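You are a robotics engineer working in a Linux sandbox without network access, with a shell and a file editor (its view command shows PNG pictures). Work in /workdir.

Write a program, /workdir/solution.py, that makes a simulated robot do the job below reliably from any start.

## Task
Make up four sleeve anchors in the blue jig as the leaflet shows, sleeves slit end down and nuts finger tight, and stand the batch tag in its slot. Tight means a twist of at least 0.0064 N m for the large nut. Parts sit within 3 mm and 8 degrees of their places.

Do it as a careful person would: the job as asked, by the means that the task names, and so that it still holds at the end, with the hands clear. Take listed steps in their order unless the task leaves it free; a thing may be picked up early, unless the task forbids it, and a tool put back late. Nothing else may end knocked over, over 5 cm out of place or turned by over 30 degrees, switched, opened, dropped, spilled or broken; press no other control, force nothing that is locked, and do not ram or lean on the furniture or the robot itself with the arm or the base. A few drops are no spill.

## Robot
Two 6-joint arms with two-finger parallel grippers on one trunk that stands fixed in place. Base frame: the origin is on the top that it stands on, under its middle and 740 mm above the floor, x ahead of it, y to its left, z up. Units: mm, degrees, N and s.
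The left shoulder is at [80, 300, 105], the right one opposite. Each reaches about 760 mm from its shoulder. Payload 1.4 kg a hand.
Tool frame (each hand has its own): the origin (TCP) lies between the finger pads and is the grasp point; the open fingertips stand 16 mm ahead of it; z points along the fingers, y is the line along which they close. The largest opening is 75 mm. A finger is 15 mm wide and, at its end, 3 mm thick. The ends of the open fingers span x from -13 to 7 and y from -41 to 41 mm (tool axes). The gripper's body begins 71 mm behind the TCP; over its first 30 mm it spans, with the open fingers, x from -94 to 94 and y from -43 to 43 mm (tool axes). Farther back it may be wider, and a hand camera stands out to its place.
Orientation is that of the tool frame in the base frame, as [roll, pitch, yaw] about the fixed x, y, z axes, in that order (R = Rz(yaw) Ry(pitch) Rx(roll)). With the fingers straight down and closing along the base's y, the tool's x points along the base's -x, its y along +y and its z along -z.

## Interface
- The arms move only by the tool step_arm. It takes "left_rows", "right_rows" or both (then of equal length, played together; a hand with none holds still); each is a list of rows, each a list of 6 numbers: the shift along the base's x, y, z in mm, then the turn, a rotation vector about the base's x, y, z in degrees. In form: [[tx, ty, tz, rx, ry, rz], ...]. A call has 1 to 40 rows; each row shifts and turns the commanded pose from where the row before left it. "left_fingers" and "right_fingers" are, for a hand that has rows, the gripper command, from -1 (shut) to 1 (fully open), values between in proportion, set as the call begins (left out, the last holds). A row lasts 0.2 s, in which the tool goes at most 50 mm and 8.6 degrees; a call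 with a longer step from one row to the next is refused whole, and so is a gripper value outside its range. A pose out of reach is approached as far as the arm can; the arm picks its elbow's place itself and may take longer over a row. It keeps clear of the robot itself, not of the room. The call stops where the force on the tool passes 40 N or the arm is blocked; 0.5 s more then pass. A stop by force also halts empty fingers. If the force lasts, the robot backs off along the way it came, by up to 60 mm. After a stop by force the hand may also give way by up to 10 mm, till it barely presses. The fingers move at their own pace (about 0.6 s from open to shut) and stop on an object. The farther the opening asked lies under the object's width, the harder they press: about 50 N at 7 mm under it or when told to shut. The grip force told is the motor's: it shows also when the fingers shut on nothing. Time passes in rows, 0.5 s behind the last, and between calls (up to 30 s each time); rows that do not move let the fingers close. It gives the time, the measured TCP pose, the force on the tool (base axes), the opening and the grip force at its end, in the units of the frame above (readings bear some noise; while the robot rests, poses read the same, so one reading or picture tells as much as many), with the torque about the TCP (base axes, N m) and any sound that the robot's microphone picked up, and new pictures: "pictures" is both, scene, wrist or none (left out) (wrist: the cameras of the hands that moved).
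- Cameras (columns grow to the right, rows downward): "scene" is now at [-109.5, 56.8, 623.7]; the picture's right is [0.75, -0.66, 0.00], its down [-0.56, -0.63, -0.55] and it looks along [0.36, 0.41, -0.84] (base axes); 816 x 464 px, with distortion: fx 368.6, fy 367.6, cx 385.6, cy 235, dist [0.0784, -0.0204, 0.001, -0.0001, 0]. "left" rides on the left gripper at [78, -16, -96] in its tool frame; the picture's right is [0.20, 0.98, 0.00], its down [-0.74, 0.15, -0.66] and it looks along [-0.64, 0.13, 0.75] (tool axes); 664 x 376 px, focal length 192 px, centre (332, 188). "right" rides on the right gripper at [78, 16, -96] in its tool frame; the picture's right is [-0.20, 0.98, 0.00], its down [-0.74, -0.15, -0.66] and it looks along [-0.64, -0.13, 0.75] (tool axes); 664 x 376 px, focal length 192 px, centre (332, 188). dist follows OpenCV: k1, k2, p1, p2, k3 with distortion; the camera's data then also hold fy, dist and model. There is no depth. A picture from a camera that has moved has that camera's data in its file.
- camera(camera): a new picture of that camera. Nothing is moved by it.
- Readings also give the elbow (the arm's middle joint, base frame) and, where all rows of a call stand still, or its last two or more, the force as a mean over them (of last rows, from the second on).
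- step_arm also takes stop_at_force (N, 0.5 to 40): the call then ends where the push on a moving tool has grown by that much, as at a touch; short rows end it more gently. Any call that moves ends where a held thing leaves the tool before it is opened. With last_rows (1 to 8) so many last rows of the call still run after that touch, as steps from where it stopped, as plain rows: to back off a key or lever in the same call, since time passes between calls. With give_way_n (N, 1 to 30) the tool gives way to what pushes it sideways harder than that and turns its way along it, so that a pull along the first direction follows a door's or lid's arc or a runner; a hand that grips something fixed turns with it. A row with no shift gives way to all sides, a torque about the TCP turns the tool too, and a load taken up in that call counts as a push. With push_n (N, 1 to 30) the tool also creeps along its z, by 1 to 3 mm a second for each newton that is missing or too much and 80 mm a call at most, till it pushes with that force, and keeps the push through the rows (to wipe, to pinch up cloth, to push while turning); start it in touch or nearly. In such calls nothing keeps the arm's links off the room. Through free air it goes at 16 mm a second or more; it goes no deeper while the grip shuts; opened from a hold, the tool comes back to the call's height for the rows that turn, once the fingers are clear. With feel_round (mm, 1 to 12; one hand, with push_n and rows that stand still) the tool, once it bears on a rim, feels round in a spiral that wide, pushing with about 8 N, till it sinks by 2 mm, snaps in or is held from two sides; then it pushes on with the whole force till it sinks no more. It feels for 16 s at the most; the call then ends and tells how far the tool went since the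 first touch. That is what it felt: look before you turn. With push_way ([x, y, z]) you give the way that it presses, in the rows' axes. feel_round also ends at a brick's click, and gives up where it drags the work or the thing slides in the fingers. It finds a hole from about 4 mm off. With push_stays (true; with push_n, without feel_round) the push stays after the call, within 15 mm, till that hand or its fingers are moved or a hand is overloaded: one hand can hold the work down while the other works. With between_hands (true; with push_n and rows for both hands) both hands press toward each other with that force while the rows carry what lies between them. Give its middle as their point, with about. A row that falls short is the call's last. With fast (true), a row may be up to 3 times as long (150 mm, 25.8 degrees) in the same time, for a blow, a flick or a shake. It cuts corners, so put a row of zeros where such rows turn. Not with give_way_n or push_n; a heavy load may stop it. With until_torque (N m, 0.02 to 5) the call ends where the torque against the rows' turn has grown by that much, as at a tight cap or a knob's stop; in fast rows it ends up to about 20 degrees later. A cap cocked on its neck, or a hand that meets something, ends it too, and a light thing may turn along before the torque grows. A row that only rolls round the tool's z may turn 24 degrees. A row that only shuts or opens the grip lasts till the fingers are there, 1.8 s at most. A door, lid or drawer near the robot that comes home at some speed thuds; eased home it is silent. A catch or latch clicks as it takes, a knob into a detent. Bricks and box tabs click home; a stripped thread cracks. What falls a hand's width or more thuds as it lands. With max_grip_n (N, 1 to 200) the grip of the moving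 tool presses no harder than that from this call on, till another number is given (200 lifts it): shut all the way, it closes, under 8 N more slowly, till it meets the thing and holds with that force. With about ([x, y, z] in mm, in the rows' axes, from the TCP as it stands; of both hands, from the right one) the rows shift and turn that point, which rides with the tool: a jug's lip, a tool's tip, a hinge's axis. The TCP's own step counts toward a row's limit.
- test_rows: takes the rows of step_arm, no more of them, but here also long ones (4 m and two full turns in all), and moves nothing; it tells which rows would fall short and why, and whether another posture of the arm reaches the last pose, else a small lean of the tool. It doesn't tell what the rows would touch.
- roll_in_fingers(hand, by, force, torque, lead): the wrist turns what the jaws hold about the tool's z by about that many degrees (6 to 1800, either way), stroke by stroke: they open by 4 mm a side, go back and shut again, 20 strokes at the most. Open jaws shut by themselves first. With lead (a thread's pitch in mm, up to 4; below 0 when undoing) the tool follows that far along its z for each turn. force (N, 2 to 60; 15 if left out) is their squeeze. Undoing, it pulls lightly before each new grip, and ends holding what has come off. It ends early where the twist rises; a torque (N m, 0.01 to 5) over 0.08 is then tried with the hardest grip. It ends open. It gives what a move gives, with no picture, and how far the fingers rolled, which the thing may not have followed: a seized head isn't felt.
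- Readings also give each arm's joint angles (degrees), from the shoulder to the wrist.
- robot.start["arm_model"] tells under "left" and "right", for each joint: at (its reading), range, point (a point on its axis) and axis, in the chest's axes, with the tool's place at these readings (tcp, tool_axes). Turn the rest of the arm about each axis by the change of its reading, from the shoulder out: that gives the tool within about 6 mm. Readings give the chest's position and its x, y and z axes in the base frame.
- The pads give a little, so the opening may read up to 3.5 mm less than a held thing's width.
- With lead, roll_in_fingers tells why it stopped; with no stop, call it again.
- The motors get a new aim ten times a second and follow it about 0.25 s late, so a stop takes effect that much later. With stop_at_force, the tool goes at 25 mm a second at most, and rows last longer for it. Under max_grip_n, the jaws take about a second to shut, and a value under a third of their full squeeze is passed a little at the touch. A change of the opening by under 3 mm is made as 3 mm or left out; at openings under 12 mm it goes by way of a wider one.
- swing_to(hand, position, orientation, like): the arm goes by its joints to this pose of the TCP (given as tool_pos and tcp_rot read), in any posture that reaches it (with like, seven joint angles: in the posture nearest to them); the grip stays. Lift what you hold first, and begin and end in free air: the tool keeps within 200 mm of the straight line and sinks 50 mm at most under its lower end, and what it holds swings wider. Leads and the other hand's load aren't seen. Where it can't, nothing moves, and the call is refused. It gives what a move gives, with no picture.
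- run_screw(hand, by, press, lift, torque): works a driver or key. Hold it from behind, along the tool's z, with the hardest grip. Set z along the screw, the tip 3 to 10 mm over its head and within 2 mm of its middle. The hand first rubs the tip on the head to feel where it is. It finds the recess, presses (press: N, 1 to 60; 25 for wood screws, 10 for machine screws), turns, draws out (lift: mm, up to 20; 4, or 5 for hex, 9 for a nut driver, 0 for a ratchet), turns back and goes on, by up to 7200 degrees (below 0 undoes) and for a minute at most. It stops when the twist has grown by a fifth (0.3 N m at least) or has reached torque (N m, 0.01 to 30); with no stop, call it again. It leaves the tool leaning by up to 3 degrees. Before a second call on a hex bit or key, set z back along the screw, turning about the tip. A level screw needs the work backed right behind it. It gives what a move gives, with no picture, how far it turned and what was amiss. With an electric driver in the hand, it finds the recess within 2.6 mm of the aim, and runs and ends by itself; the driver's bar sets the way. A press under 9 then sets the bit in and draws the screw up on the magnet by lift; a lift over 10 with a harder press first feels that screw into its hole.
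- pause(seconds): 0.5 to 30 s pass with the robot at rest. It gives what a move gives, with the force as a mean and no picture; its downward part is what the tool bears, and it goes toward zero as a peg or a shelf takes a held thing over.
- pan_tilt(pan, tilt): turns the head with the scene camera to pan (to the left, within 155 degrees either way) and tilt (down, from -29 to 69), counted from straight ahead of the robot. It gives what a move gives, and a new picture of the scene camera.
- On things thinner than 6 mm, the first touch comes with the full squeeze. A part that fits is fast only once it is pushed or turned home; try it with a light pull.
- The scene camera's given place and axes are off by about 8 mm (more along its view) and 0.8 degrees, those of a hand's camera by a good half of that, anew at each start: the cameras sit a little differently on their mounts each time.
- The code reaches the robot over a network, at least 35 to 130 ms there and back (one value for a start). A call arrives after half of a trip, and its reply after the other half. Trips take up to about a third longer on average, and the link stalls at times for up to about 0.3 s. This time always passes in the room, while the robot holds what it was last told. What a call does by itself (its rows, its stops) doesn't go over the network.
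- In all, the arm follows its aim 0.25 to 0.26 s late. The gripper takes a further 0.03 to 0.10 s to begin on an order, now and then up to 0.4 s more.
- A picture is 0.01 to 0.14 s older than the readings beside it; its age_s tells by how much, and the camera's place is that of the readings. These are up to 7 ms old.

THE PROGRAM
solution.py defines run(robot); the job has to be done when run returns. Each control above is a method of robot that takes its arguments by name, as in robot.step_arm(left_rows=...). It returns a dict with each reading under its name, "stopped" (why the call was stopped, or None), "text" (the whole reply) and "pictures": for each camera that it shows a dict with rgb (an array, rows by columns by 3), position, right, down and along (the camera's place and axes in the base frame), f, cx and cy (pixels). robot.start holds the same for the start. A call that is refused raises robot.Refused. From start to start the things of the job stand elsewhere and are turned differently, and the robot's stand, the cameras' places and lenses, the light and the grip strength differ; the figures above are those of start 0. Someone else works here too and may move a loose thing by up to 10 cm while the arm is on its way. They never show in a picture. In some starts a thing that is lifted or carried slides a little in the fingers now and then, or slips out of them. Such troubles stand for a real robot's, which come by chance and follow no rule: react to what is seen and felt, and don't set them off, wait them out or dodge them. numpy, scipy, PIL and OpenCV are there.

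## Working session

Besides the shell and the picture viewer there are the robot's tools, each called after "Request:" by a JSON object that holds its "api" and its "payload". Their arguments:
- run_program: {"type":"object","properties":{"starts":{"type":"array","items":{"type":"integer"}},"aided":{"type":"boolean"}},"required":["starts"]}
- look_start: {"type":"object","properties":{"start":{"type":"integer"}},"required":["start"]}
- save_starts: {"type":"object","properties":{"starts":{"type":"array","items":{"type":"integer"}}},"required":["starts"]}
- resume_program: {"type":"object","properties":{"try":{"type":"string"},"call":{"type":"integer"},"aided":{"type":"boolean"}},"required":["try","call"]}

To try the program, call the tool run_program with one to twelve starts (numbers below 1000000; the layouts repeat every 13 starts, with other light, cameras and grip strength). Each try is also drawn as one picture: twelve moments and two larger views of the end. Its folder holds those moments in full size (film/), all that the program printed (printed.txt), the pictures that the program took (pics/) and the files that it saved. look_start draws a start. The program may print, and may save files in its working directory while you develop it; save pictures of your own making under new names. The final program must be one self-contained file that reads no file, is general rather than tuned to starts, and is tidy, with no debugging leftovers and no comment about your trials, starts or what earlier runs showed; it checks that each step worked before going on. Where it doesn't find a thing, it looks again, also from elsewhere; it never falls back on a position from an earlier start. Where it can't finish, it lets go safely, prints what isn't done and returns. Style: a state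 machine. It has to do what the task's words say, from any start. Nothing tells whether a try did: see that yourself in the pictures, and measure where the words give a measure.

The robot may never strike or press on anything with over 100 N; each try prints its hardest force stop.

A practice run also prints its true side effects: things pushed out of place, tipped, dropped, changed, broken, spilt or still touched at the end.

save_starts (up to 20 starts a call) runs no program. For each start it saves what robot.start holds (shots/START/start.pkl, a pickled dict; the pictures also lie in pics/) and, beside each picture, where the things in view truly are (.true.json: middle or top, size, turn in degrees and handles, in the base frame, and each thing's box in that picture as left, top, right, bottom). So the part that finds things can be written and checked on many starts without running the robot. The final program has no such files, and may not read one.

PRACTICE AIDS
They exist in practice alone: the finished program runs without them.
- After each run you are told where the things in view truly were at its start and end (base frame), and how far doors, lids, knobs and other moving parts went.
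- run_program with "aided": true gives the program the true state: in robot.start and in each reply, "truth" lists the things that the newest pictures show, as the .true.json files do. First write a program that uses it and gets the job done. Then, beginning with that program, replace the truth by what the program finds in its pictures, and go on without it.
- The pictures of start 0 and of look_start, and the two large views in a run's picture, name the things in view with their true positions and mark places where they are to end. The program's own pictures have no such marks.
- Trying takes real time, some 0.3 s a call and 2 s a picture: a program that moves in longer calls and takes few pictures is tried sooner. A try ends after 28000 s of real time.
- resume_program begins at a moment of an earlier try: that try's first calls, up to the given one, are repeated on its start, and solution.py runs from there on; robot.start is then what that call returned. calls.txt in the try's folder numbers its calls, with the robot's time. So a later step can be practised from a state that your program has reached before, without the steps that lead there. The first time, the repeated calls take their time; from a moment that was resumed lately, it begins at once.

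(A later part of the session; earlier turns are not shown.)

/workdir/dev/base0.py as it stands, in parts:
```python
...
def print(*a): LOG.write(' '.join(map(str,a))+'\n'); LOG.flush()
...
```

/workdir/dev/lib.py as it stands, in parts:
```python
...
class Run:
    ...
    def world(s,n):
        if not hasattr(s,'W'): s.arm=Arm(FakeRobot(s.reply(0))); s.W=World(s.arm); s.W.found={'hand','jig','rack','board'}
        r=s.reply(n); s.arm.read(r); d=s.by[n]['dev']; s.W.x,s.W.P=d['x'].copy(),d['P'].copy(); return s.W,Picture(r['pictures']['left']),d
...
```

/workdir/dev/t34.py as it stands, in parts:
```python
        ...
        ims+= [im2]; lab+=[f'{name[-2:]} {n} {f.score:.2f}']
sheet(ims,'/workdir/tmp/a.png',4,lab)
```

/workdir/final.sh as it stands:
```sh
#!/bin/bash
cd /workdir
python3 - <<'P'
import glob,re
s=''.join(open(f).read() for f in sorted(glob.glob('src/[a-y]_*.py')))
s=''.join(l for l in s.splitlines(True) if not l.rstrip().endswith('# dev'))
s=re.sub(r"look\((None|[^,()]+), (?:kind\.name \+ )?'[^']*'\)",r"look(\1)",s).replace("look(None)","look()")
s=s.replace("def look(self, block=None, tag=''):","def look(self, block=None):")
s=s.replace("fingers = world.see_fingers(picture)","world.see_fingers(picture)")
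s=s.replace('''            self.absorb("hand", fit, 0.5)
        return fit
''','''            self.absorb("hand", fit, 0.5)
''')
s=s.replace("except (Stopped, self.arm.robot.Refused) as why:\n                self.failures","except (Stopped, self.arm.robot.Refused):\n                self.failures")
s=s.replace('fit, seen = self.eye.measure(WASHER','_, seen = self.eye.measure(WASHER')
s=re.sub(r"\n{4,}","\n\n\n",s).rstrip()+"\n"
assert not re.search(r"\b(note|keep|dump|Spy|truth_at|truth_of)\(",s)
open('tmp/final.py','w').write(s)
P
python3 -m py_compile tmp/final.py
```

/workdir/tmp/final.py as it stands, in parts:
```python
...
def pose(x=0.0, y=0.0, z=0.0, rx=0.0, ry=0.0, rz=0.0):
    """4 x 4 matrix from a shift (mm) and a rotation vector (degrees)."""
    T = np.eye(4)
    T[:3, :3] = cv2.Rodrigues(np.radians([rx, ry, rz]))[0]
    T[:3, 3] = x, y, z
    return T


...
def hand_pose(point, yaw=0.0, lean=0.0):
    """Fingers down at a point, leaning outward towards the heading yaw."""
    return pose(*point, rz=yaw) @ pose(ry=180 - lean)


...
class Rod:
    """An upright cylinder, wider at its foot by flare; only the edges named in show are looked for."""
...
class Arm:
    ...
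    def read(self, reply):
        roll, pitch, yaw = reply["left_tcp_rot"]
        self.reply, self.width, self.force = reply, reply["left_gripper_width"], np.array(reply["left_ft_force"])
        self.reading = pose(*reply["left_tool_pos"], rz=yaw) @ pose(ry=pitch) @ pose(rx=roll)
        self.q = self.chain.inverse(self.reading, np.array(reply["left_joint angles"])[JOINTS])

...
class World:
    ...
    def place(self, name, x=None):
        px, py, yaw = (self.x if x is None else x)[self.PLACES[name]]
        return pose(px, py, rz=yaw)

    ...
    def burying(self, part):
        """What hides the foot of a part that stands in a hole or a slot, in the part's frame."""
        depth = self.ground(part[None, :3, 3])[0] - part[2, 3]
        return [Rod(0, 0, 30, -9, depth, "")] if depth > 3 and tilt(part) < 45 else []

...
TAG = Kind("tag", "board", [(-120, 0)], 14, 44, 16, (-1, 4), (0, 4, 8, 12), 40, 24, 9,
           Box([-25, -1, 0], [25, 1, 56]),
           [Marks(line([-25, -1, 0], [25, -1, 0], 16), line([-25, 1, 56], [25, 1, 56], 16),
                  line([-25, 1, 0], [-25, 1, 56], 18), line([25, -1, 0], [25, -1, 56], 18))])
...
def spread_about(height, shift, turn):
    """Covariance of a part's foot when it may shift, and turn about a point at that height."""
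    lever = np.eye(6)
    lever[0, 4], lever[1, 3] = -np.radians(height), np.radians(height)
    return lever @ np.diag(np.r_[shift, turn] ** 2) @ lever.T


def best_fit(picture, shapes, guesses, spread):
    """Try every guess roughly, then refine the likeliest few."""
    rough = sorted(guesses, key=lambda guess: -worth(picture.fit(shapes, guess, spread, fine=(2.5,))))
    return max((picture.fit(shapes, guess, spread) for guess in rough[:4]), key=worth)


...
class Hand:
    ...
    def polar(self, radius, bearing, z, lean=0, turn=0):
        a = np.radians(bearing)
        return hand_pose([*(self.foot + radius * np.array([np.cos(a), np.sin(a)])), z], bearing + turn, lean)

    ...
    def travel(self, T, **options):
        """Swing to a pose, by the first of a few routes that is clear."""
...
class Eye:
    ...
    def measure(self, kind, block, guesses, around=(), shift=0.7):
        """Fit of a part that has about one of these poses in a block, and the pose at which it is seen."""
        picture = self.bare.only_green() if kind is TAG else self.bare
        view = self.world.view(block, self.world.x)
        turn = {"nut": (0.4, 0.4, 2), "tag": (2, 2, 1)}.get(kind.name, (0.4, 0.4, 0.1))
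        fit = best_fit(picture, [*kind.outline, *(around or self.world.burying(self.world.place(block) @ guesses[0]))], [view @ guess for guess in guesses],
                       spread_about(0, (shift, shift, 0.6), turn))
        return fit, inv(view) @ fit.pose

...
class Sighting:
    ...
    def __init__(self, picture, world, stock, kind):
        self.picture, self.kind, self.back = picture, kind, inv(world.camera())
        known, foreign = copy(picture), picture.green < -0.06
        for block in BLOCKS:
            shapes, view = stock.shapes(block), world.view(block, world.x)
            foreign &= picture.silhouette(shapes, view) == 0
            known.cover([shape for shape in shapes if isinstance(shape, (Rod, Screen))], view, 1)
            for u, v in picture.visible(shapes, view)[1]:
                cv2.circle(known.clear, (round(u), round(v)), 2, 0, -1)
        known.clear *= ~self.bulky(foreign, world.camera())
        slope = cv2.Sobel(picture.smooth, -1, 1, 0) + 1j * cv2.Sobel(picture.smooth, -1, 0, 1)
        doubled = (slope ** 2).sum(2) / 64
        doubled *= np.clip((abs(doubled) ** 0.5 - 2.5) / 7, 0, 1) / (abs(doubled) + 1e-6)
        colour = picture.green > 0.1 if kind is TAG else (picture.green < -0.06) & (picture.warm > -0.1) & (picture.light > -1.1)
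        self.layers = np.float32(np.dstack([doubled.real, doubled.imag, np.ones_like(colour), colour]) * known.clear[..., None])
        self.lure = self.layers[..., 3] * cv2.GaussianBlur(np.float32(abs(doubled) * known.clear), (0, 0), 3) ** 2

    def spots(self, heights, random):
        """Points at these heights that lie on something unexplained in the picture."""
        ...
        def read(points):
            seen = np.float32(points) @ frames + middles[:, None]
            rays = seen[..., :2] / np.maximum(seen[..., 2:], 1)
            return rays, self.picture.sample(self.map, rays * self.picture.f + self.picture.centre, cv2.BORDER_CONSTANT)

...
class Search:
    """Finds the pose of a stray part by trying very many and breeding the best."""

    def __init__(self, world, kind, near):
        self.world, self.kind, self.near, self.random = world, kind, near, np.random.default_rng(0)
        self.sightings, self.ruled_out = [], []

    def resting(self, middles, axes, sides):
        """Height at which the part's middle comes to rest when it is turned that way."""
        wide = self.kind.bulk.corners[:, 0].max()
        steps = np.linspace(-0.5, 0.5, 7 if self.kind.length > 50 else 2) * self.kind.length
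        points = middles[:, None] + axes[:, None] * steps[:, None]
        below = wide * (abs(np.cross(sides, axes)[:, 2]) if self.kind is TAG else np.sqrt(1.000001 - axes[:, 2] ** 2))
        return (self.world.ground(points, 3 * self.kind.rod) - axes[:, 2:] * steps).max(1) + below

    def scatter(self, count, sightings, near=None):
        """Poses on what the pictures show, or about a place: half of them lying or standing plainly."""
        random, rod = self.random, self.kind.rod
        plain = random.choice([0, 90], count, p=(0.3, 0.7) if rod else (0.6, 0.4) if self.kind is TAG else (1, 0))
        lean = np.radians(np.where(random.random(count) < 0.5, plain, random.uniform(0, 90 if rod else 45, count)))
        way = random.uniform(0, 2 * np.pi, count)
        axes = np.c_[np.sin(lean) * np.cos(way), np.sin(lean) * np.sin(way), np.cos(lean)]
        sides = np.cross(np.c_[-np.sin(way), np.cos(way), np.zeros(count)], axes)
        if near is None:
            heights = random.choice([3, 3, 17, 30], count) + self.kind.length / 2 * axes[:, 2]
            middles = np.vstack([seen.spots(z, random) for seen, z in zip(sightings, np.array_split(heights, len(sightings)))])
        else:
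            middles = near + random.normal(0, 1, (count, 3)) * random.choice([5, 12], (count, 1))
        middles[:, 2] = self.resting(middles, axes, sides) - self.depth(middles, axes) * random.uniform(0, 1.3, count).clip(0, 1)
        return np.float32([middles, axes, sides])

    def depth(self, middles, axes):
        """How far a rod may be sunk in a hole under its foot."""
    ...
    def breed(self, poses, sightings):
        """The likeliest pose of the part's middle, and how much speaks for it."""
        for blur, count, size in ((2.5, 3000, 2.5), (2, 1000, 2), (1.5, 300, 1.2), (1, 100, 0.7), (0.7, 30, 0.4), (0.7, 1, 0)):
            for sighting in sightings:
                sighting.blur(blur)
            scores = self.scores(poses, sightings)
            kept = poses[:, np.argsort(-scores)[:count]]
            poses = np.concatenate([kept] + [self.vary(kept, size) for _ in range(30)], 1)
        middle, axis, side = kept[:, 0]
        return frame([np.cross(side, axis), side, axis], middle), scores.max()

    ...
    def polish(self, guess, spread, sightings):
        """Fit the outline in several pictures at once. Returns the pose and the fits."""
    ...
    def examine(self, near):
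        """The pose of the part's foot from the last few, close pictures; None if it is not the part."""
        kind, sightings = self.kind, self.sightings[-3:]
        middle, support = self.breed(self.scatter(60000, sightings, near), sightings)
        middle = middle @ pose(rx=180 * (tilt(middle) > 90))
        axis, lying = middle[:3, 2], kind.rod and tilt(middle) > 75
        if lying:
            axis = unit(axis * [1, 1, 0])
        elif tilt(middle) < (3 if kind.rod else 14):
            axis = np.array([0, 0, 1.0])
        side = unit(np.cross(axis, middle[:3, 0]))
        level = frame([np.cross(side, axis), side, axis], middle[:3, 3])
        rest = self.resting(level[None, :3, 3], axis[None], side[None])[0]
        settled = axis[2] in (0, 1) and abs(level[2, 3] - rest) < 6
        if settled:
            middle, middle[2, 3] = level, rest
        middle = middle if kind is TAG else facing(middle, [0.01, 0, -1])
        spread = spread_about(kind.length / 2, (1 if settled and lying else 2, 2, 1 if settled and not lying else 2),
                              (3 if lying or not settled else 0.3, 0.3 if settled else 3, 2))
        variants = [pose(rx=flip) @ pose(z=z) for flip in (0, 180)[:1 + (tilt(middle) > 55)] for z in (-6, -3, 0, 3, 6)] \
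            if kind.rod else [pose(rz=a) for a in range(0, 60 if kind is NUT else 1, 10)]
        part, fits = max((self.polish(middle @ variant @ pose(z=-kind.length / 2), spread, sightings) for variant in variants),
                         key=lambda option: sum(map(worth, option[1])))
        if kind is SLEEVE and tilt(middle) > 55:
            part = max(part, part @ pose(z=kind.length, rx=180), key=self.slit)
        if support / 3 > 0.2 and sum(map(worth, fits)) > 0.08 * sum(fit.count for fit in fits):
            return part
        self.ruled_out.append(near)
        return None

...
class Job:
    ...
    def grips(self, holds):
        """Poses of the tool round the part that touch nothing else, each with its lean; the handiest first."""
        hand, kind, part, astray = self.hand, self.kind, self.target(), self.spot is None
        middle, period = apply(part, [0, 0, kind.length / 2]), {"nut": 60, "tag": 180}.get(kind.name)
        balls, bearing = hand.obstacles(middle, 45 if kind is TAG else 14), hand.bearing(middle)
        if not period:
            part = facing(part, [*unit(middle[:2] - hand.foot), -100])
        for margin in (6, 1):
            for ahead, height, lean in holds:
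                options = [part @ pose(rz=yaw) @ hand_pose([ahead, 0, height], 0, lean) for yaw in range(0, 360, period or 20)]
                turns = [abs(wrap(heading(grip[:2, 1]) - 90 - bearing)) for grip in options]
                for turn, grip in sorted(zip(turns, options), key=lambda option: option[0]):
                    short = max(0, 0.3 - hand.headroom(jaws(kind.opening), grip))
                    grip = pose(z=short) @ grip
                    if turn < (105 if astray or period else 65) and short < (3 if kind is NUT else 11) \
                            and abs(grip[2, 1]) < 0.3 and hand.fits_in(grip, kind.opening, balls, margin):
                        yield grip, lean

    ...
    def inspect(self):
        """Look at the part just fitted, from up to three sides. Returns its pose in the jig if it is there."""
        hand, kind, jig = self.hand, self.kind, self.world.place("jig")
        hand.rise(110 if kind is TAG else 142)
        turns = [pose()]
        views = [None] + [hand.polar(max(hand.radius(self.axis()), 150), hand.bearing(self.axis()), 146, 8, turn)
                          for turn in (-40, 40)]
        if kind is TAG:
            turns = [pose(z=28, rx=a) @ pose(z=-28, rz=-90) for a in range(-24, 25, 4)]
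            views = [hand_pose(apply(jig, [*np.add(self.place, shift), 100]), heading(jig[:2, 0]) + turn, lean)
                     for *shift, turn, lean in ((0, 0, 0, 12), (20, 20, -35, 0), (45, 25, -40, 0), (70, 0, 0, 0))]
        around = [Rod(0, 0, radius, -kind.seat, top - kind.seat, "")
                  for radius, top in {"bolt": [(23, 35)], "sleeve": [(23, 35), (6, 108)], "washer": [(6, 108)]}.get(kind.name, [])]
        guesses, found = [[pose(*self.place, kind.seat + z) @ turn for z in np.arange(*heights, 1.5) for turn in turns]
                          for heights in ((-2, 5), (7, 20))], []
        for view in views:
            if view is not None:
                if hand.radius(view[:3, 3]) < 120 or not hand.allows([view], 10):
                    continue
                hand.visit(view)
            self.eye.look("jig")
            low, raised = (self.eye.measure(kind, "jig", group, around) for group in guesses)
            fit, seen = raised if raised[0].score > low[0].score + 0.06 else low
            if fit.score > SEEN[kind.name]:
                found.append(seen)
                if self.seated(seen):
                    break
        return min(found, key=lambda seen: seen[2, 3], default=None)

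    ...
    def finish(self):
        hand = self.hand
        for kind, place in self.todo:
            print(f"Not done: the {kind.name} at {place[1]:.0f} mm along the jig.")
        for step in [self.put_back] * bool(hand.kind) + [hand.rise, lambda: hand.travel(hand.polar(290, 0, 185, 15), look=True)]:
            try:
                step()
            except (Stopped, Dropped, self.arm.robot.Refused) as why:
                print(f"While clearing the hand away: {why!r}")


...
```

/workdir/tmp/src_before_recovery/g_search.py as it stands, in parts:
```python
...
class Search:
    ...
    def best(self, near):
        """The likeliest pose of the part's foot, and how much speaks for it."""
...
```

```bash
cd /workdir && cp -r src tmp/src_b4 && python3 - <<'P'
import glob
reps=[
("""        fit = best_fit(picture, [*kind.outline, *(around or self.world.burying(self.world.place(block) @ guesses[0]))], [view @ guess for guess in guesses],
                       spread_about(0, (shift, shift, 0.6), turn))
""","""        shapes = [*kind.outline, *(around or self.world.burying(self.world.place(block) @ guesses[0]))]
        fit = best_fit(picture, shapes, [view @ guess for guess in guesses], spread_about(0, (shift, shift, 0.6), turn))
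"""),
("""        colour = picture.green > 0.1 if kind is TAG else (picture.green < -0.06) & (picture.warm > -0.1) & (picture.light > -1.1)
        self.layers = np.float32(np.dstack([doubled.real, doubled.imag, np.ones_like(colour), colour]) * known.clear[..., None])
""","""        metal = (picture.green < -0.06) & (picture.warm > -0.1) & (picture.light > -1.1)
        colour = picture.green > 0.1 if kind is TAG else metal
        layers = np.dstack([doubled.real, doubled.imag, np.ones_like(colour), colour])
        self.layers = np.float32(layers * known.clear[..., None])
"""),
("""            middles = np.vstack([seen.spots(z, random) for seen, z in zip(sightings, np.array_split(heights, len(sightings)))])
""","""            shares = np.array_split(heights, len(sightings))
            middles = np.vstack([seen.spots(z, random) for seen, z in zip(sightings, shares)])
"""),
("""        middles[:, 2] = self.resting(middles, axes, sides) - self.depth(middles, axes) * random.uniform(0, 1.3, count).clip(0, 1)
""","""        sunk = self.depth(middles, axes) * random.uniform(0, 1.3, count).clip(0, 1)
        middles[:, 2] = self.resting(middles, axes, sides) - sunk
"""),
("""        for blur, count, size in ((2.5, 3000, 2.5), (2, 1000, 2), (1.5, 300, 1.2), (1, 100, 0.7), (0.7, 30, 0.4), (0.7, 1, 0)):
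""","""        for blur, count, size in self.ROUNDS:
"""),
("""    \"\"\"Finds the pose of a stray part by trying very many and breeding the best.\"\"\"
""","""    \"\"\"Finds the pose of a stray part by trying very many and breeding the best.\"\"\"

    # for each round: the pictures' blur, how many poses are kept, and by how much they are varied
    ROUNDS = (2.5, 3000, 2.5), (2, 1000, 2), (1.5, 300, 1.2), (1, 100, 0.7), (0.7, 30, 0.4), (0.7, 1, 0)
"""),
("""        part, fits = max((self.polish(middle @ variant @ pose(z=-kind.length / 2), spread, sightings) for variant in variants),
                         key=lambda option: sum(map(worth, option[1])))
""","""        options = [self.polish(middle @ variant @ pose(z=-kind.length / 2), spread, sightings) for variant in variants]
        part, fits = max(options, key=lambda option: sum(map(worth, option[1])))
"""),
("""                options = [part @ pose(rz=yaw) @ hand_pose([ahead, 0, height], 0, lean) for yaw in range(0, 360, period or 20)]
""","""                hold = hand_pose([ahead, 0, height], 0, lean)
                options = [part @ pose(rz=yaw) @ hold for yaw in range(0, 360, period or 20)]
"""),
("""        around = [Rod(0, 0, radius, -kind.seat, top - kind.seat, "")
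                  for radius, top in {"bolt": [(23, 35)], "sleeve": [(23, 35), (6, 108)], "washer": [(6, 108)]}.get(kind.name, [])]
""","""        hiding = {"bolt": [(23, 35)], "sleeve": [(23, 35), (6, 108)], "washer": [(6, 108)]}.get(kind.name, [])
        around = [Rod(0, 0, radius, -kind.seat, top - kind.seat, "") for radius, top in hiding]
"""),
("""        for step in [self.put_back] * bool(hand.kind) + [hand.rise, lambda: hand.travel(hand.polar(290, 0, 185, 15), look=True)]:
""","""        steps = [hand.rise, lambda: hand.travel(hand.polar(290, 0, 185, 15), look=True)]
        for step in [self.put_back] * bool(hand.kind) + steps:
"""),
]
files={f:open(f).read() for f in sorted(glob.glob('src/[a-y]_*.py'))}
for a,b in reps:
    hit=[f for f,s in files.items() if a in s]
    if len(hit)!=1: print("MISS",a[:70],hit); continue
    files[hit[0]]=files[hit[0]].replace(a,b)
for f,s in files.items(): open(f,'w').write(s)
P
./final.sh && awk 'length>125 {print FNR": "$0}' tmp/final.py; cp tmp/final.py solution.py; python3 - <<'P'
# crude undefined-name check
import ast,builtins,symtable
s=open('/workdir/solution.py').read()
t=symtable.symtable(s,'s','exec')
top={x.get_name() for x in t.get_symbols() if x.is_assigned() or x.is_imported() or x.is_namespace()}
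used=set()
def walk(t):
    for x in t.get_symbols():
        if x.is_global() and x.is_referenced():
            used.add(x.get_name())
            if x.get_name() not in top and not hasattr(builtins,x.get_name()): print('undefined',x.get_name(),t.get_name())
        if t.get_type()=='function' and x.is_local() and not x.is_referenced() and not x.is_parameter() and x.get_name()!='_':
            free=any(x.get_name() in [y.get_name() for y in c.get_symbols()] for c in t.get_children())
            if not free: print('unused local',x.get_name(),t.get_name())
    for c in t.get_children(): walk(c)
walk(t)
print('unused top',top-used-{x.get_name() for x in t.get_symbols() if x.is_referenced()})
import re
for m in set(re.findall(r'def (\w+)\(',s)):
    if len(re.findall(r'\b'+m+r'\b',s))<2: print('unused def',m)
P
```

```text
unused local back linear
unused local points halves
unused local along halves
unused local size breed
unused local shapes polish
unused local spread examine
unused local bearing grips
unused local hold grips
unused local free plan_grip
unused local balls plan_lay_by
unused local middle plan_lay_by
unused local jig inspect
unused local turns inspect
unused local kind search
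unused local radius search
unused top {'run', 'ANCHORS'}
```

Request:
{"api": "run_program", "payload": {"starts": [100,101,102,103]}}

```text
start 100: the program ran to its end; ended at 1086 s after 655 calls; force stops 0; side effects: none; picture: runs/033_start100/film.png
truly, at the start (base frame, mm): long anchor bolt middle [315.0, 175.0, 58.0], turned 125.0 degrees; long slit sleeve middle [349.0, 126.0, 46.0], turned 135.0 degrees; large washer middle [315.0, 630.0, 24.0], turned 122.0 degrees; long anchor bolt middle [269.0, 143.0, 58.0], turned 125.0 degrees; long slit sleeve middle [303.0, 94.0, 46.0], turned 100.0 degrees; large washer middle [268.0, 601.0, 24.0], turned 122.0 degrees; long anchor bolt middle [222.0, 112.0, 58.0], turned 125.0 degrees; long slit sleeve middle [256.0, 62.0, 46.0], turned 160.0 degrees; large washer middle [220.0, 571.0, 24.0], turned 122.0 degrees; long anchor bolt middle [176.0, 80.0, 58.0], turned 125.0 degrees; long slit sleeve middle [210.0, 30.0, 46.0], turned 125.0 degrees; large washer middle [172.0, 542.0, 24.0], turned 122.0 degrees; batch tag middle [108.0, 535.0, 42.0], turned 122.0 degrees; large nut middle [286.0, 678.0, 19.0], turned 122.0 degrees; large nut middle [238.0, 648.0, 19.0], turned 135.0 degrees; large nut middle [190.0, 619.0, 19.0], turned 148.0 degrees
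truly, at the end (base frame, mm): long anchor bolt middle [215.0, 226.0, 58.0], turned 161.0 degrees; long slit sleeve middle [215.0, 226.0, 56.0], turned -179.0 degrees; large washer middle [215.0, 226.0, 96.0], turned 41.0 degrees; long slit sleeve middle [215.0, 394.0, 57.0], turned 124.0 degrees; large washer middle [216.0, 394.0, 96.0], turned 97.0 degrees; long anchor bolt middle [215.0, 338.0, 58.0], turned 38.0 degrees; long slit sleeve middle [215.0, 338.0, 57.0], turned 165.0 degrees; large washer middle [215.0, 282.0, 96.0], turned 58.0 degrees; long anchor bolt middle [215.0, 282.0, 58.0], turned -138.0 degrees; long slit sleeve middle [215.0, 282.0, 56.0], turned -140.0 degrees; large washer middle [215.0, 338.0, 96.0], turned 84.0 degrees; batch tag middle [108.0, 535.0, 42.0], turned 122.0 degrees; large nut middle [238.0, 648.0, 19.0], turned 135.0 degrees; large nut middle [215.0, 338.0, 103.0], turned -168.0 degrees; red box middle [215.0, -280.0, 21.0], turned -176.0 degrees; counter tray right front ear middle [307.0, -474.0, 2.0], turned to 0.0 degrees (shut 90.0, open 0.0)
truly, parts that move: counter tray right front ear turns from 90 (shut) to 0 (open) degrees: 0 at the start, 0 to 0 on the way, 0 at the end
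Stopping: a nut has gone astray and was not found.
Not done: the nut at -28 mm along the jig.
Not done: the nut at 84 mm along the jig.
Not done: the nut at -84 mm along the jig.
Not done: the tag at 151 mm along the jig.

start 101: the program ran to its end; ended at 1680 s after 1219 calls; force stops 0; side effects: none; picture: runs/033_start101/film.png
truly, at the start (base frame, mm): long anchor bolt middle [318.0, 127.0, 58.0], turned 87.0 degrees; long slit sleeve middle [315.0, 67.0, 46.0], turned 97.0 degrees; large washer middle [314.0, 673.0, 24.0], turned 116.0 degrees; long anchor bolt middle [262.0, 130.0, 58.0], turned 87.0 degrees; long slit sleeve middle [259.0, 70.0, 46.0], turned 62.0 degrees; large washer middle [263.0, 648.0, 24.0], turned 116.0 degrees; long anchor bolt middle [206.0, 133.0, 58.0], turned 87.0 degrees; long slit sleeve middle [203.0, 74.0, 46.0], turned 122.0 degrees; large washer middle [213.0, 624.0, 24.0], turned 116.0 degrees; long anchor bolt middle [150.0, 137.0, 58.0], turned 87.0 degrees; long slit sleeve middle [147.0, 77.0, 46.0], turned 87.0 degrees; large washer middle [163.0, 599.0, 24.0], turned 116.0 degrees; batch tag middle [98.0, 599.0, 42.0], turned 116.0 degrees; large nut middle [289.0, 723.0, 19.0], turned 116.0 degrees; large nut middle [239.0, 699.0, 19.0], turned 129.0 degrees; large nut middle [189.0, 674.0, 19.0], turned 142.0 degrees
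truly, at the end (base frame, mm): long anchor bolt middle [215.0, 226.0, 58.0], turned 29.0 degrees; long slit sleeve middle [215.0, 226.0, 57.0], turned 107.0 degrees; large washer middle [216.0, 227.0, 96.0], turned 38.0 degrees; long slit sleeve middle [215.0, 394.0, 57.0], turned 44.0 degrees; large washer middle [215.0, 395.0, 96.0], turned 65.0 degrees; long slit sleeve middle [215.0, 282.0, 57.0], turned -155.0 degrees; large washer middle [215.0, 282.0, 96.0], turned 64.0 degrees; long slit sleeve middle [216.0, 338.0, 57.0], turned 118.0 degrees; large washer middle [216.0, 339.0, 96.0], turned 111.0 degrees; large nut middle [215.0, 226.0, 103.0], turned 95.0 degrees; large nut middle [215.0, 394.0, 103.0], turned -90.0 degrees; large nut middle [215.0, 282.0, 103.0], turned 173.0 degrees; large nut middle [215.0, 338.0, 103.0], turned -167.0 degrees; red box middle [215.0, -280.0, 21.0], turned -176.0 degrees; counter tray right front ear middle [307.0, -474.0, 2.0], turned to 0.0 degrees (shut 90.0, open 0.0); counter tray right inner wall middle [215.0, -406.0, 2.0], turned to 0.0 degrees (shut 90.0, open 0.0)
truly, parts that move: counter tray right front ear turns from 90 (shut) to 0 (open) degrees: 0 at the start, 0 to 0 on the way, 0 at the end; counter tray right inner wall turns from 90 (shut) to 0 (open) degrees: 0 at the start, 0 to 0 on the way, 0 at the end

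start 102: the program ran to its end; ended at 1704 s after 1219 calls; force stops 0; side effects: none; picture: runs/033_start102/film.png
truly, at the start (base frame, mm): long anchor bolt middle [246.0, 115.0, 58.0], turned 118.0 degrees; long slit sleeve middle [275.0, 62.0, 46.0], turned 128.0 degrees; large washer middle [264.0, 586.0, 24.0], turned 72.0 degrees; long anchor bolt middle [197.0, 88.0, 58.0], turned 118.0 degrees; long slit sleeve middle [226.0, 35.0, 46.0], turned 93.0 degrees; large washer middle [210.0, 604.0, 24.0], turned 72.0 degrees; long anchor bolt middle [148.0, 62.0, 58.0], turned 118.0 degrees; long slit sleeve middle [176.0, 9.0, 46.0], turned 153.0 degrees; large washer middle [157.0, 621.0, 24.0], turned 72.0 degrees; long anchor bolt middle [99.0, 35.0, 58.0], turned 118.0 degrees; long slit sleeve middle [127.0, -18.0, 46.0], turned 118.0 degrees; large washer middle [104.0, 638.0, 24.0], turned 72.0 degrees; batch tag middle [57.0, 682.0, 42.0], turned 72.0 degrees; large nut middle [281.0, 640.0, 19.0], turned 72.0 degrees; large nut middle [227.0, 657.0, 19.0], turned 85.0 degrees; large nut middle [174.0, 674.0, 19.0], turned 98.0 degrees
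truly, at the end (base frame, mm): long slit sleeve middle [215.0, 394.0, 57.0], turned 111.0 degrees; large washer middle [215.0, 226.0, 96.0], turned -4.0 degrees; long anchor bolt middle [215.0, 338.0, 58.0], turned 35.0 degrees; long slit sleeve middle [215.0, 338.0, 57.0], turned 100.0 degrees; large washer middle [216.0, 282.0, 96.0], turned -44.0 degrees; long anchor bolt middle [215.0, 282.0, 58.0], turned 118.0 degrees; long slit sleeve middle [215.0, 282.0, 57.0], turned -158.0 degrees; large washer middle [216.0, 338.0, 96.0], turned 31.0 degrees; long anchor bolt middle [215.0, 226.0, 58.0], turned 110.0 degrees; long slit sleeve middle [215.0, 226.0, 57.0], turned -178.0 degrees; large nut middle [215.0, 226.0, 103.0], turned 94.0 degrees; large nut middle [215.0, 282.0, 103.0], turned 114.0 degrees; large nut middle [215.0, 338.0, 103.0], turned 134.0 degrees; large nut middle [215.0, 394.0, 103.0], turned 152.0 degrees; red box middle [215.0, -280.0, 21.0], turned -176.0 degrees; counter tray right front ear middle [307.0, -474.0, 2.0], turned to 0.0 degrees (shut 90.0, open 0.0)
truly, parts that move: counter tray right front ear turns from 90 (shut) to 0 (open) degrees: 0 at the start, 0 to 0 on the way, 0 at the end

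start 103: the program ran to its end; ended at 270 s after 99 calls; force stops 0; side effects: none; picture: runs/033_start103/film.png
truly, at the start (base frame, mm): long anchor bolt middle [349.0, 44.0, 58.0], turned 106.0 degrees; long slit sleeve middle [366.0, -14.0, 46.0], turned 116.0 degrees; large washer middle [325.0, 533.0, 24.0], turned 113.0 degrees; long anchor bolt middle [296.0, 28.0, 58.0], turned 106.0 degrees; long slit sleeve middle [312.0, -29.0, 46.0], turned 81.0 degrees; large washer middle [274.0, 511.0, 24.0], turned 113.0 degrees; long anchor bolt middle [242.0, 13.0, 58.0], turned 106.0 degrees; long slit sleeve middle [258.0, -45.0, 46.0], turned 141.0 degrees; large washer middle [222.0, 489.0, 24.0], turned 113.0 degrees; long anchor bolt middle [188.0, -2.0, 58.0], turned 106.0 degrees; long slit sleeve middle [204.0, -60.0, 46.0], turned 106.0 degrees; large washer middle [171.0, 467.0, 24.0], turned 113.0 degrees; batch tag middle [106.0, 470.0, 42.0], turned 113.0 degrees; large nut middle [303.0, 584.0, 19.0], turned 113.0 degrees; large nut middle [252.0, 562.0, 19.0], turned 126.0 degrees; large nut middle [200.0, 540.0, 19.0], turned 139.0 degrees
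truly, at the end (base frame, mm): long anchor bolt middle [349.0, 44.0, 58.0], turned 106.0 degrees; long slit sleeve middle [366.0, -14.0, 46.0], turned 116.0 degrees; large washer middle [325.0, 533.0, 24.0], turned 113.0 degrees; long anchor bolt middle [296.0, 28.0, 58.0], turned 106.0 degrees; long slit sleeve middle [312.0, -29.0, 46.0], turned 81.0 degrees; large washer middle [274.0, 511.0, 24.0], turned 113.0 degrees; long anchor bolt middle [235.0, 17.0, 59.0], turned 117.0 degrees; long slit sleeve middle [258.0, -45.0, 46.0], turned 141.0 degrees; long anchor bolt middle [214.0, 238.0, 58.0], turned -167.0 degrees; long slit sleeve middle [204.0, -60.0, 46.0], turned 106.0 degrees; batch tag middle [106.0, 470.0, 42.0], turned 113.0 degrees; large nut middle [303.0, 584.0, 19.0], turned 113.0 degrees; large nut middle [252.0, 562.0, 19.0], turned 126.0 degrees; large nut middle [149.0, 518.0, 19.0], turned 152.0 degrees; red box middle [215.0, -380.0, 21.0], turned -176.0 degrees; counter tray right inner wall middle [215.0, -506.0, 2.0], turned to 0.0 degrees (shut 90.0, open 0.0)
truly, parts that move: counter tray right inner wall turns from 90 (shut) to 0 (open) degrees: 0 at the start, 0 to 0 on the way, 0 at the end
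Stopping: a bolt has gone astray and was not found.
Not done: the bolt at -28 mm along the jig.
Not done: the bolt at 84 mm along the jig.
Not done: the bolt at -84 mm along the jig.
Not done: the sleeve at 28 mm along the jig.
Not done: the sleeve at -28 mm along the jig.
Not done: the sleeve at 84 mm along the jig.
Not done: the sleeve at -84 mm along the jig.
Not done: the washer at 28 mm along the jig.
Not done: the washer at -28 mm along the jig.
Not done: the washer at 84 mm along the jig.
Not done: the washer at -84 mm along the jig.
Not done: the nut at 28 mm along the jig.
Not done: the nut at -28 mm along the jig.
Not done: the nut at 84 mm along the jig.
Not done: the nut at -84 mm along the jig.
Not done: the tag at 151 mm along the jig.
```

```bash
cd /workdir && ls runs/033_start103 runs/033_start103/pics | head -80; cat runs/033_start103/calls.txt | cut -c1-220 | sed -n 20,70p
```

```text
runs/033_start103:
calls.txt
film
film.png
pics
printed.txt
solution.py

runs/033_start103/pics:
000_left.json
000_left.png
000_right.json
000_right.png
000_scene.json
000_scene.png
002_left.json
002_left.png
003_left.json
003_left.png
005_left.json
005_left.png
006_left.json
006_left.png
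008_left.json
008_left.png
009_left.json
009_left.png
011_left.json
011_left.png
013_left.json
013_left.png
016_left.json
016_left.png
021_left.json
021_left.png
028_left.json
028_left.png
030_left.json
030_left.png
032_left.json
032_left.png
035_left.json
035_left.png
051_left.json
051_left.png
052_left.json
052_left.png
056_left.json
056_left.png
061_left.json
061_left.png
067_left.json
067_left.png
069_left.json
069_left.png
071_left.json
071_left.png
072_left.json
072_left.png
077_left.json
077_left.png
078_left.json
078_left.png
083_left.json
083_left.png
084_left.json
084_left.png
086_left.json
086_left.png
087_left.json
087_left.png
092_left.json
092_left.png
093_left.json
093_left.png
095_left.json
095_left.png
096_left.json
096_left.png
098_left.json
20 46.3 s step_arm
21 48.2 s step_arm
22 48.4 s test_rows
23 54.4 s step_arm
24 56.7 s step_arm
25 58.2 s step_arm
26 58.9 s step_arm
27 59.9 s step_arm
28 60.7 s step_arm
29 61.5 s step_arm
30 62.2 s step_arm
31 63.0 s step_arm
32 63.8 s step_arm
33 64.8 s step_arm
34 65.7 s step_arm
35 66.5 s step_arm
36 67.2 s step_arm
37 68.1 s step_arm
38 69.5 s step_arm
39 71.6 s step_arm
40 72.6 s step_arm
41 78.7 s step_arm
42 79.3 s test_rows
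43 79.3 s test_rows
44 81.3 s step_arm
45 84.6 s step_arm
46 85.4 s step_arm
47 86.2 s step_arm
48 87.1 s step_arm
49 88.0 s step_arm
50 88.7 s step_arm
51 90.5 s step_arm
52 92.3 s step_arm
53 94.0 s step_arm
54 95.4 s step_arm
55 97.0 s step_arm
56 98.9 s step_arm
57 101.7 s step_arm
58 104.8 s test_rows
59 104.9 s test_rows
60 105.0 s test_rows
61 110.2 s step_arm
62 117.8 s step_arm
63 124.6 s step_arm
64 126.4 s step_arm
65 129.6 s step_arm
66 138.1 s step_arm
67 140.9 s step_arm
68 143.3 s step_arm
69 148.3 s test_rows
70 148.3 s test_rows
```

View /workdir/runs/033_start103/film.png

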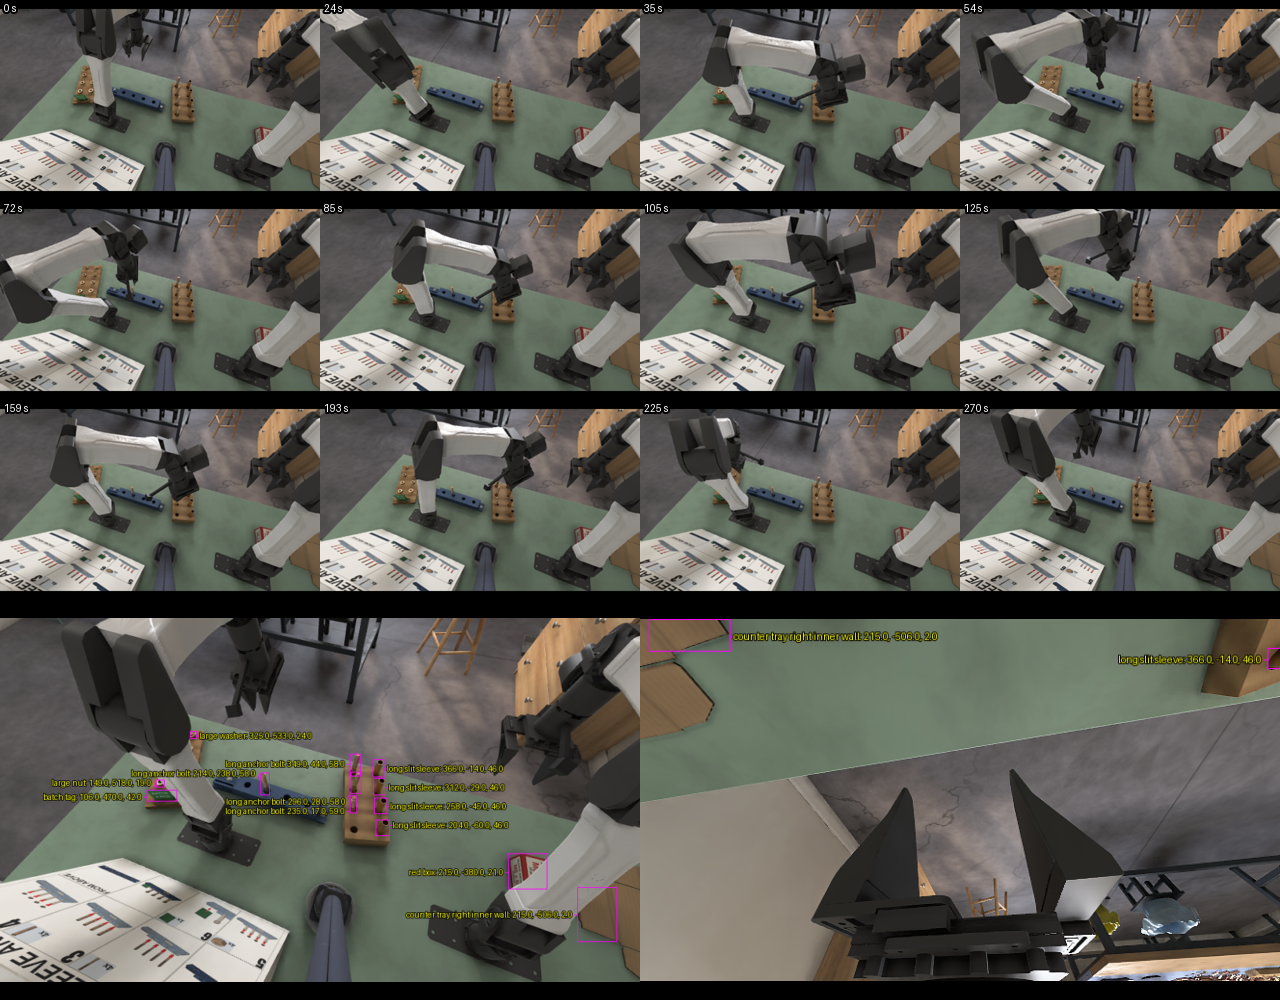

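View /workdir/runs/033_start100/film.png

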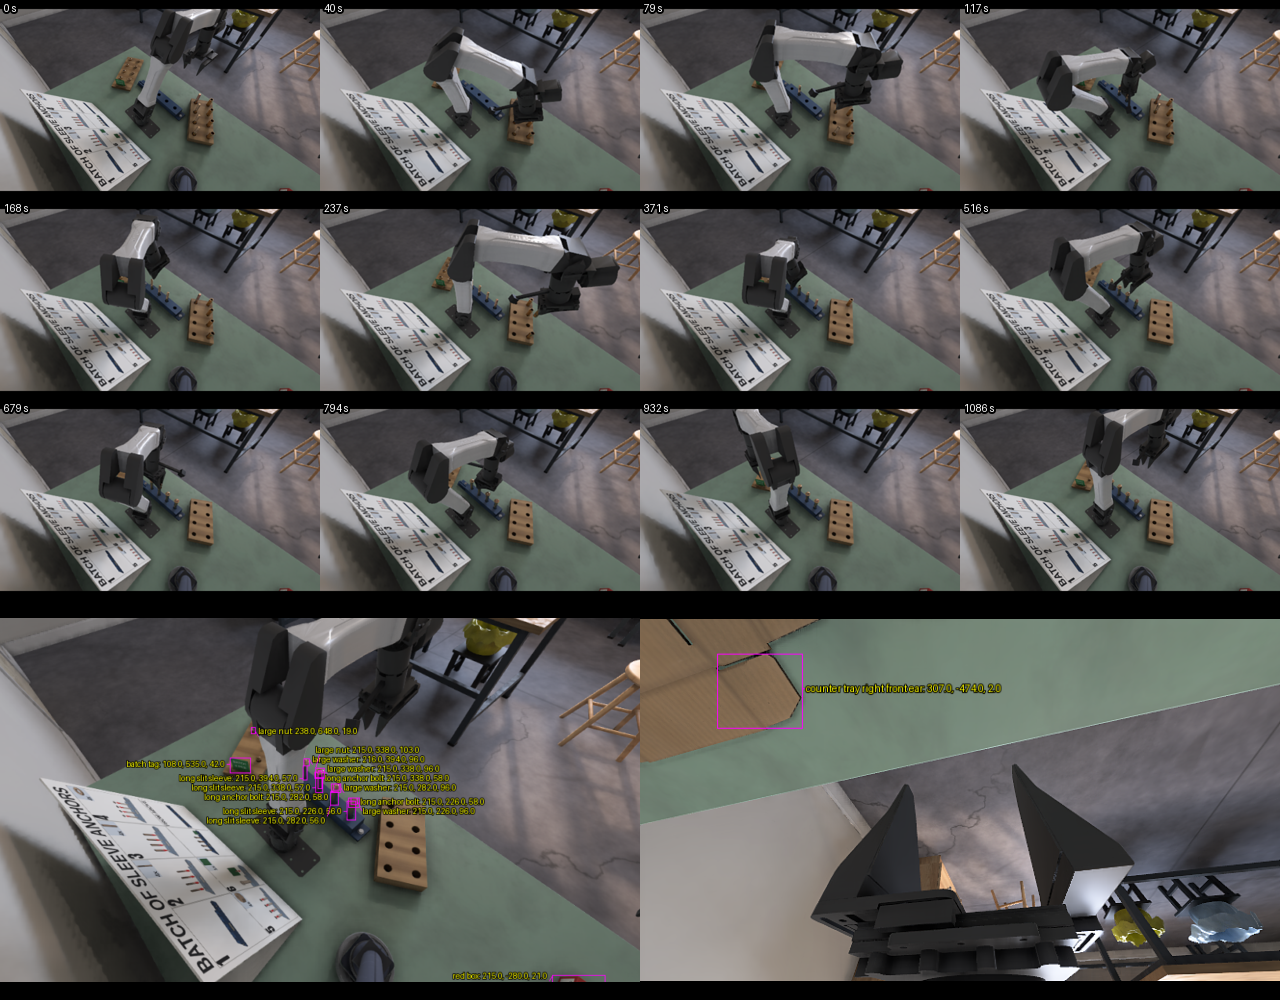

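```bash
cd /workdir && cat > dev/sheet.py <<'P'
import sys,cv2,numpy as np,glob,os
run=sys.argv[1]; a,b=int(sys.argv[2]),int(sys.argv[3]); sc=float(sys.argv[4]) if len(sys.argv)>4 else 0.75
fs=[f for f in sorted(glob.glob(run+'/pics/*_left.png')) if a<=int(os.path.basename(f).split('_')[0])<=b]
ims=[]
for f in fs:
    im=cv2.resize(cv2.imread(f),None,fx=sc,fy=sc,interpolation=cv2.INTER_AREA if sc<1 else cv2.INTER_CUBIC)
    cv2.putText(im,os.path.basename(f)[:3],(5,18),0,0.6,(0,255,255),2); ims.append(im)
c=max(1,int(1600//ims[0].shape[1]))
while len(ims)%c: ims.append(ims[0]*0)
cv2.imwrite('tmp/a.png',np.vstack([np.hstack(ims[i:i+c]) for i in range(0,len(ims),c)]))
print(len(fs))
P
python3 dev/sheet.py runs/033_start103 35 72 0.8; cat runs/033_start103/pics/051_left.json | head -30; sed -n 560,660p runs/033_start100/calls.txt | tr '\n' ';' | sed 's/ s step_arm//g'; ls runs/033_start100/pics | tail -90 | grep png | tr '\n' ' '
```

```text
9
{"position": [123.1, 188.7, 204.3], "right": [-0.5241, 0.8501, -0.0511], "down": [0.4147, 0.3071, 0.8566], "along": [0.7439, 0.4278, -0.5135], "f": 192.4, "cx": 332.0, "cy": 188.0, "age_s": 0.043}560 839.3;561 841.7;562 842.8;563 845.6;564 846.5;565 847.5;566 848.4;567 849.2;568 850.0;569 850.9;570 851.7;571 852.6;572 853.4;573 854.3;574 855.1;575 856.0;576 856.8;577 857.7;578 858.5;579 859.4;580 860.2;581 861.1;582 863.5;583 865.0;584 866.0;585 867.0;586 868.0;587 869.3;588 871.5;589 872.6;590 873.9;591 880.1;592 880.7 s test_rows;593 880.8 s test_rows;594 883.5;595 883.7 s test_rows;596 883.9 s test_rows;597 885.4;598 887.5;599 888.4;600 889.2;601 890.3;602 892.2;603 893.7;604 897.0;605 900.3;606 902.3;607 905.0;608 907.4 s test_rows;609 907.5 s test_rows;610 907.7 s test_rows;611 913.0;612 918.4;613 923.8;614 932.0;615 934.9;616 937.3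;617 941.2 s test_rows;618 941.3 s test_rows;619 941.5 s test_rows;620 946.9;621 952.3;622 957.8;623 966.1;624 969.0;625 971.4;626 975.3 s test_rows;627 975.4 s test_rows;628 975.6 s test_rows;629 982.2;630 988.1;631 991.7;632 999.1;633 1002.0;634 1004.6;635 1008.6 s test_rows;636 1008.8 s test_rows;637 1008.9 s test_rows;638 1016.0;639 1021.7;640 1027.1;641 1035.2;642 1038.0;643 1040.9;644 1043.3;645 1050.5;646 1053.3;647 1055.7;648 1059.5 s test_rows;649 1059.6 s test_rows;650 1059.8 s test_rows;651 1066.5;652 1072.0;653 1077.4;654 1080.7;655 1086.0;467_left.png 469_left.png 473_left.png 483_left.png 487_left.png 543_left.png 637_left.png 644_left.png 648_left.png 651_left.png 655_left.png 659_left.png 660_left.png 661_left.png 665_left.png 666_left.png 667_left.png 668_left.png 670_left.png 671_left.png 675_left.png 676_left.png 677_left.png 678_left.png 679_left.png 680_left.png 684_left.png 686_left.png 687_left.png 688_left.png 689_left.png 690_left.png 694_left.png 695_left.png 696_left.png 699_left.png 700_left.png 701_left.png 702_left.png 703_left.png 704_left.png 708_left.png 709_left.png 710_left.png 712_left.png 
```

View /workdir/tmp/a.png

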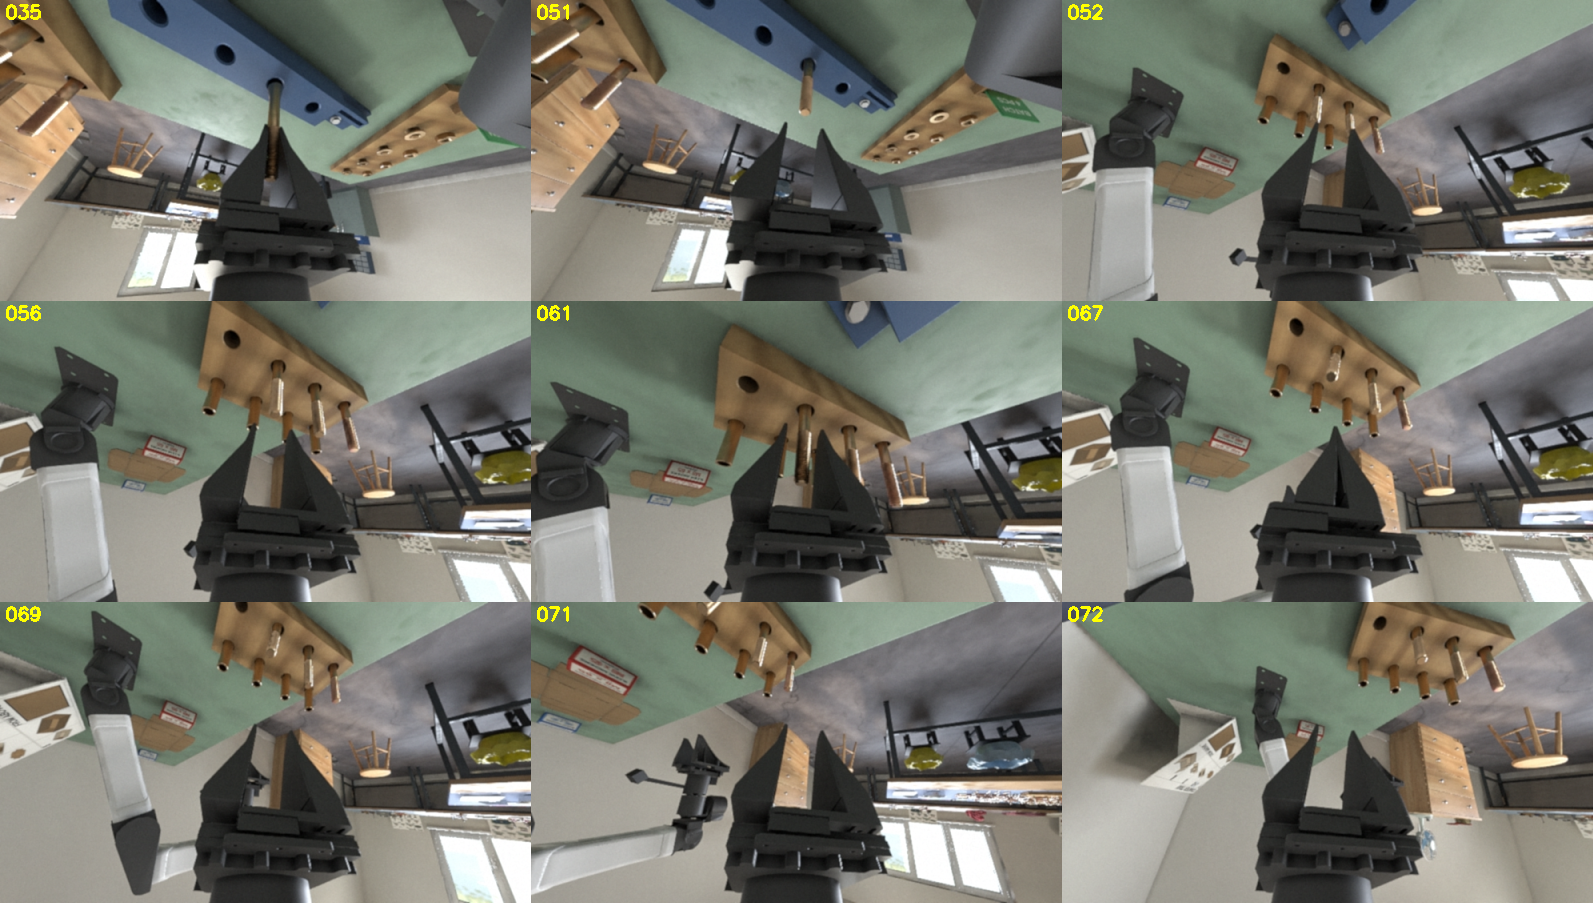

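```bash
cd /workdir && python3 dev/sheet.py runs/033_start100 637 668 0.8
```

```text
12
```

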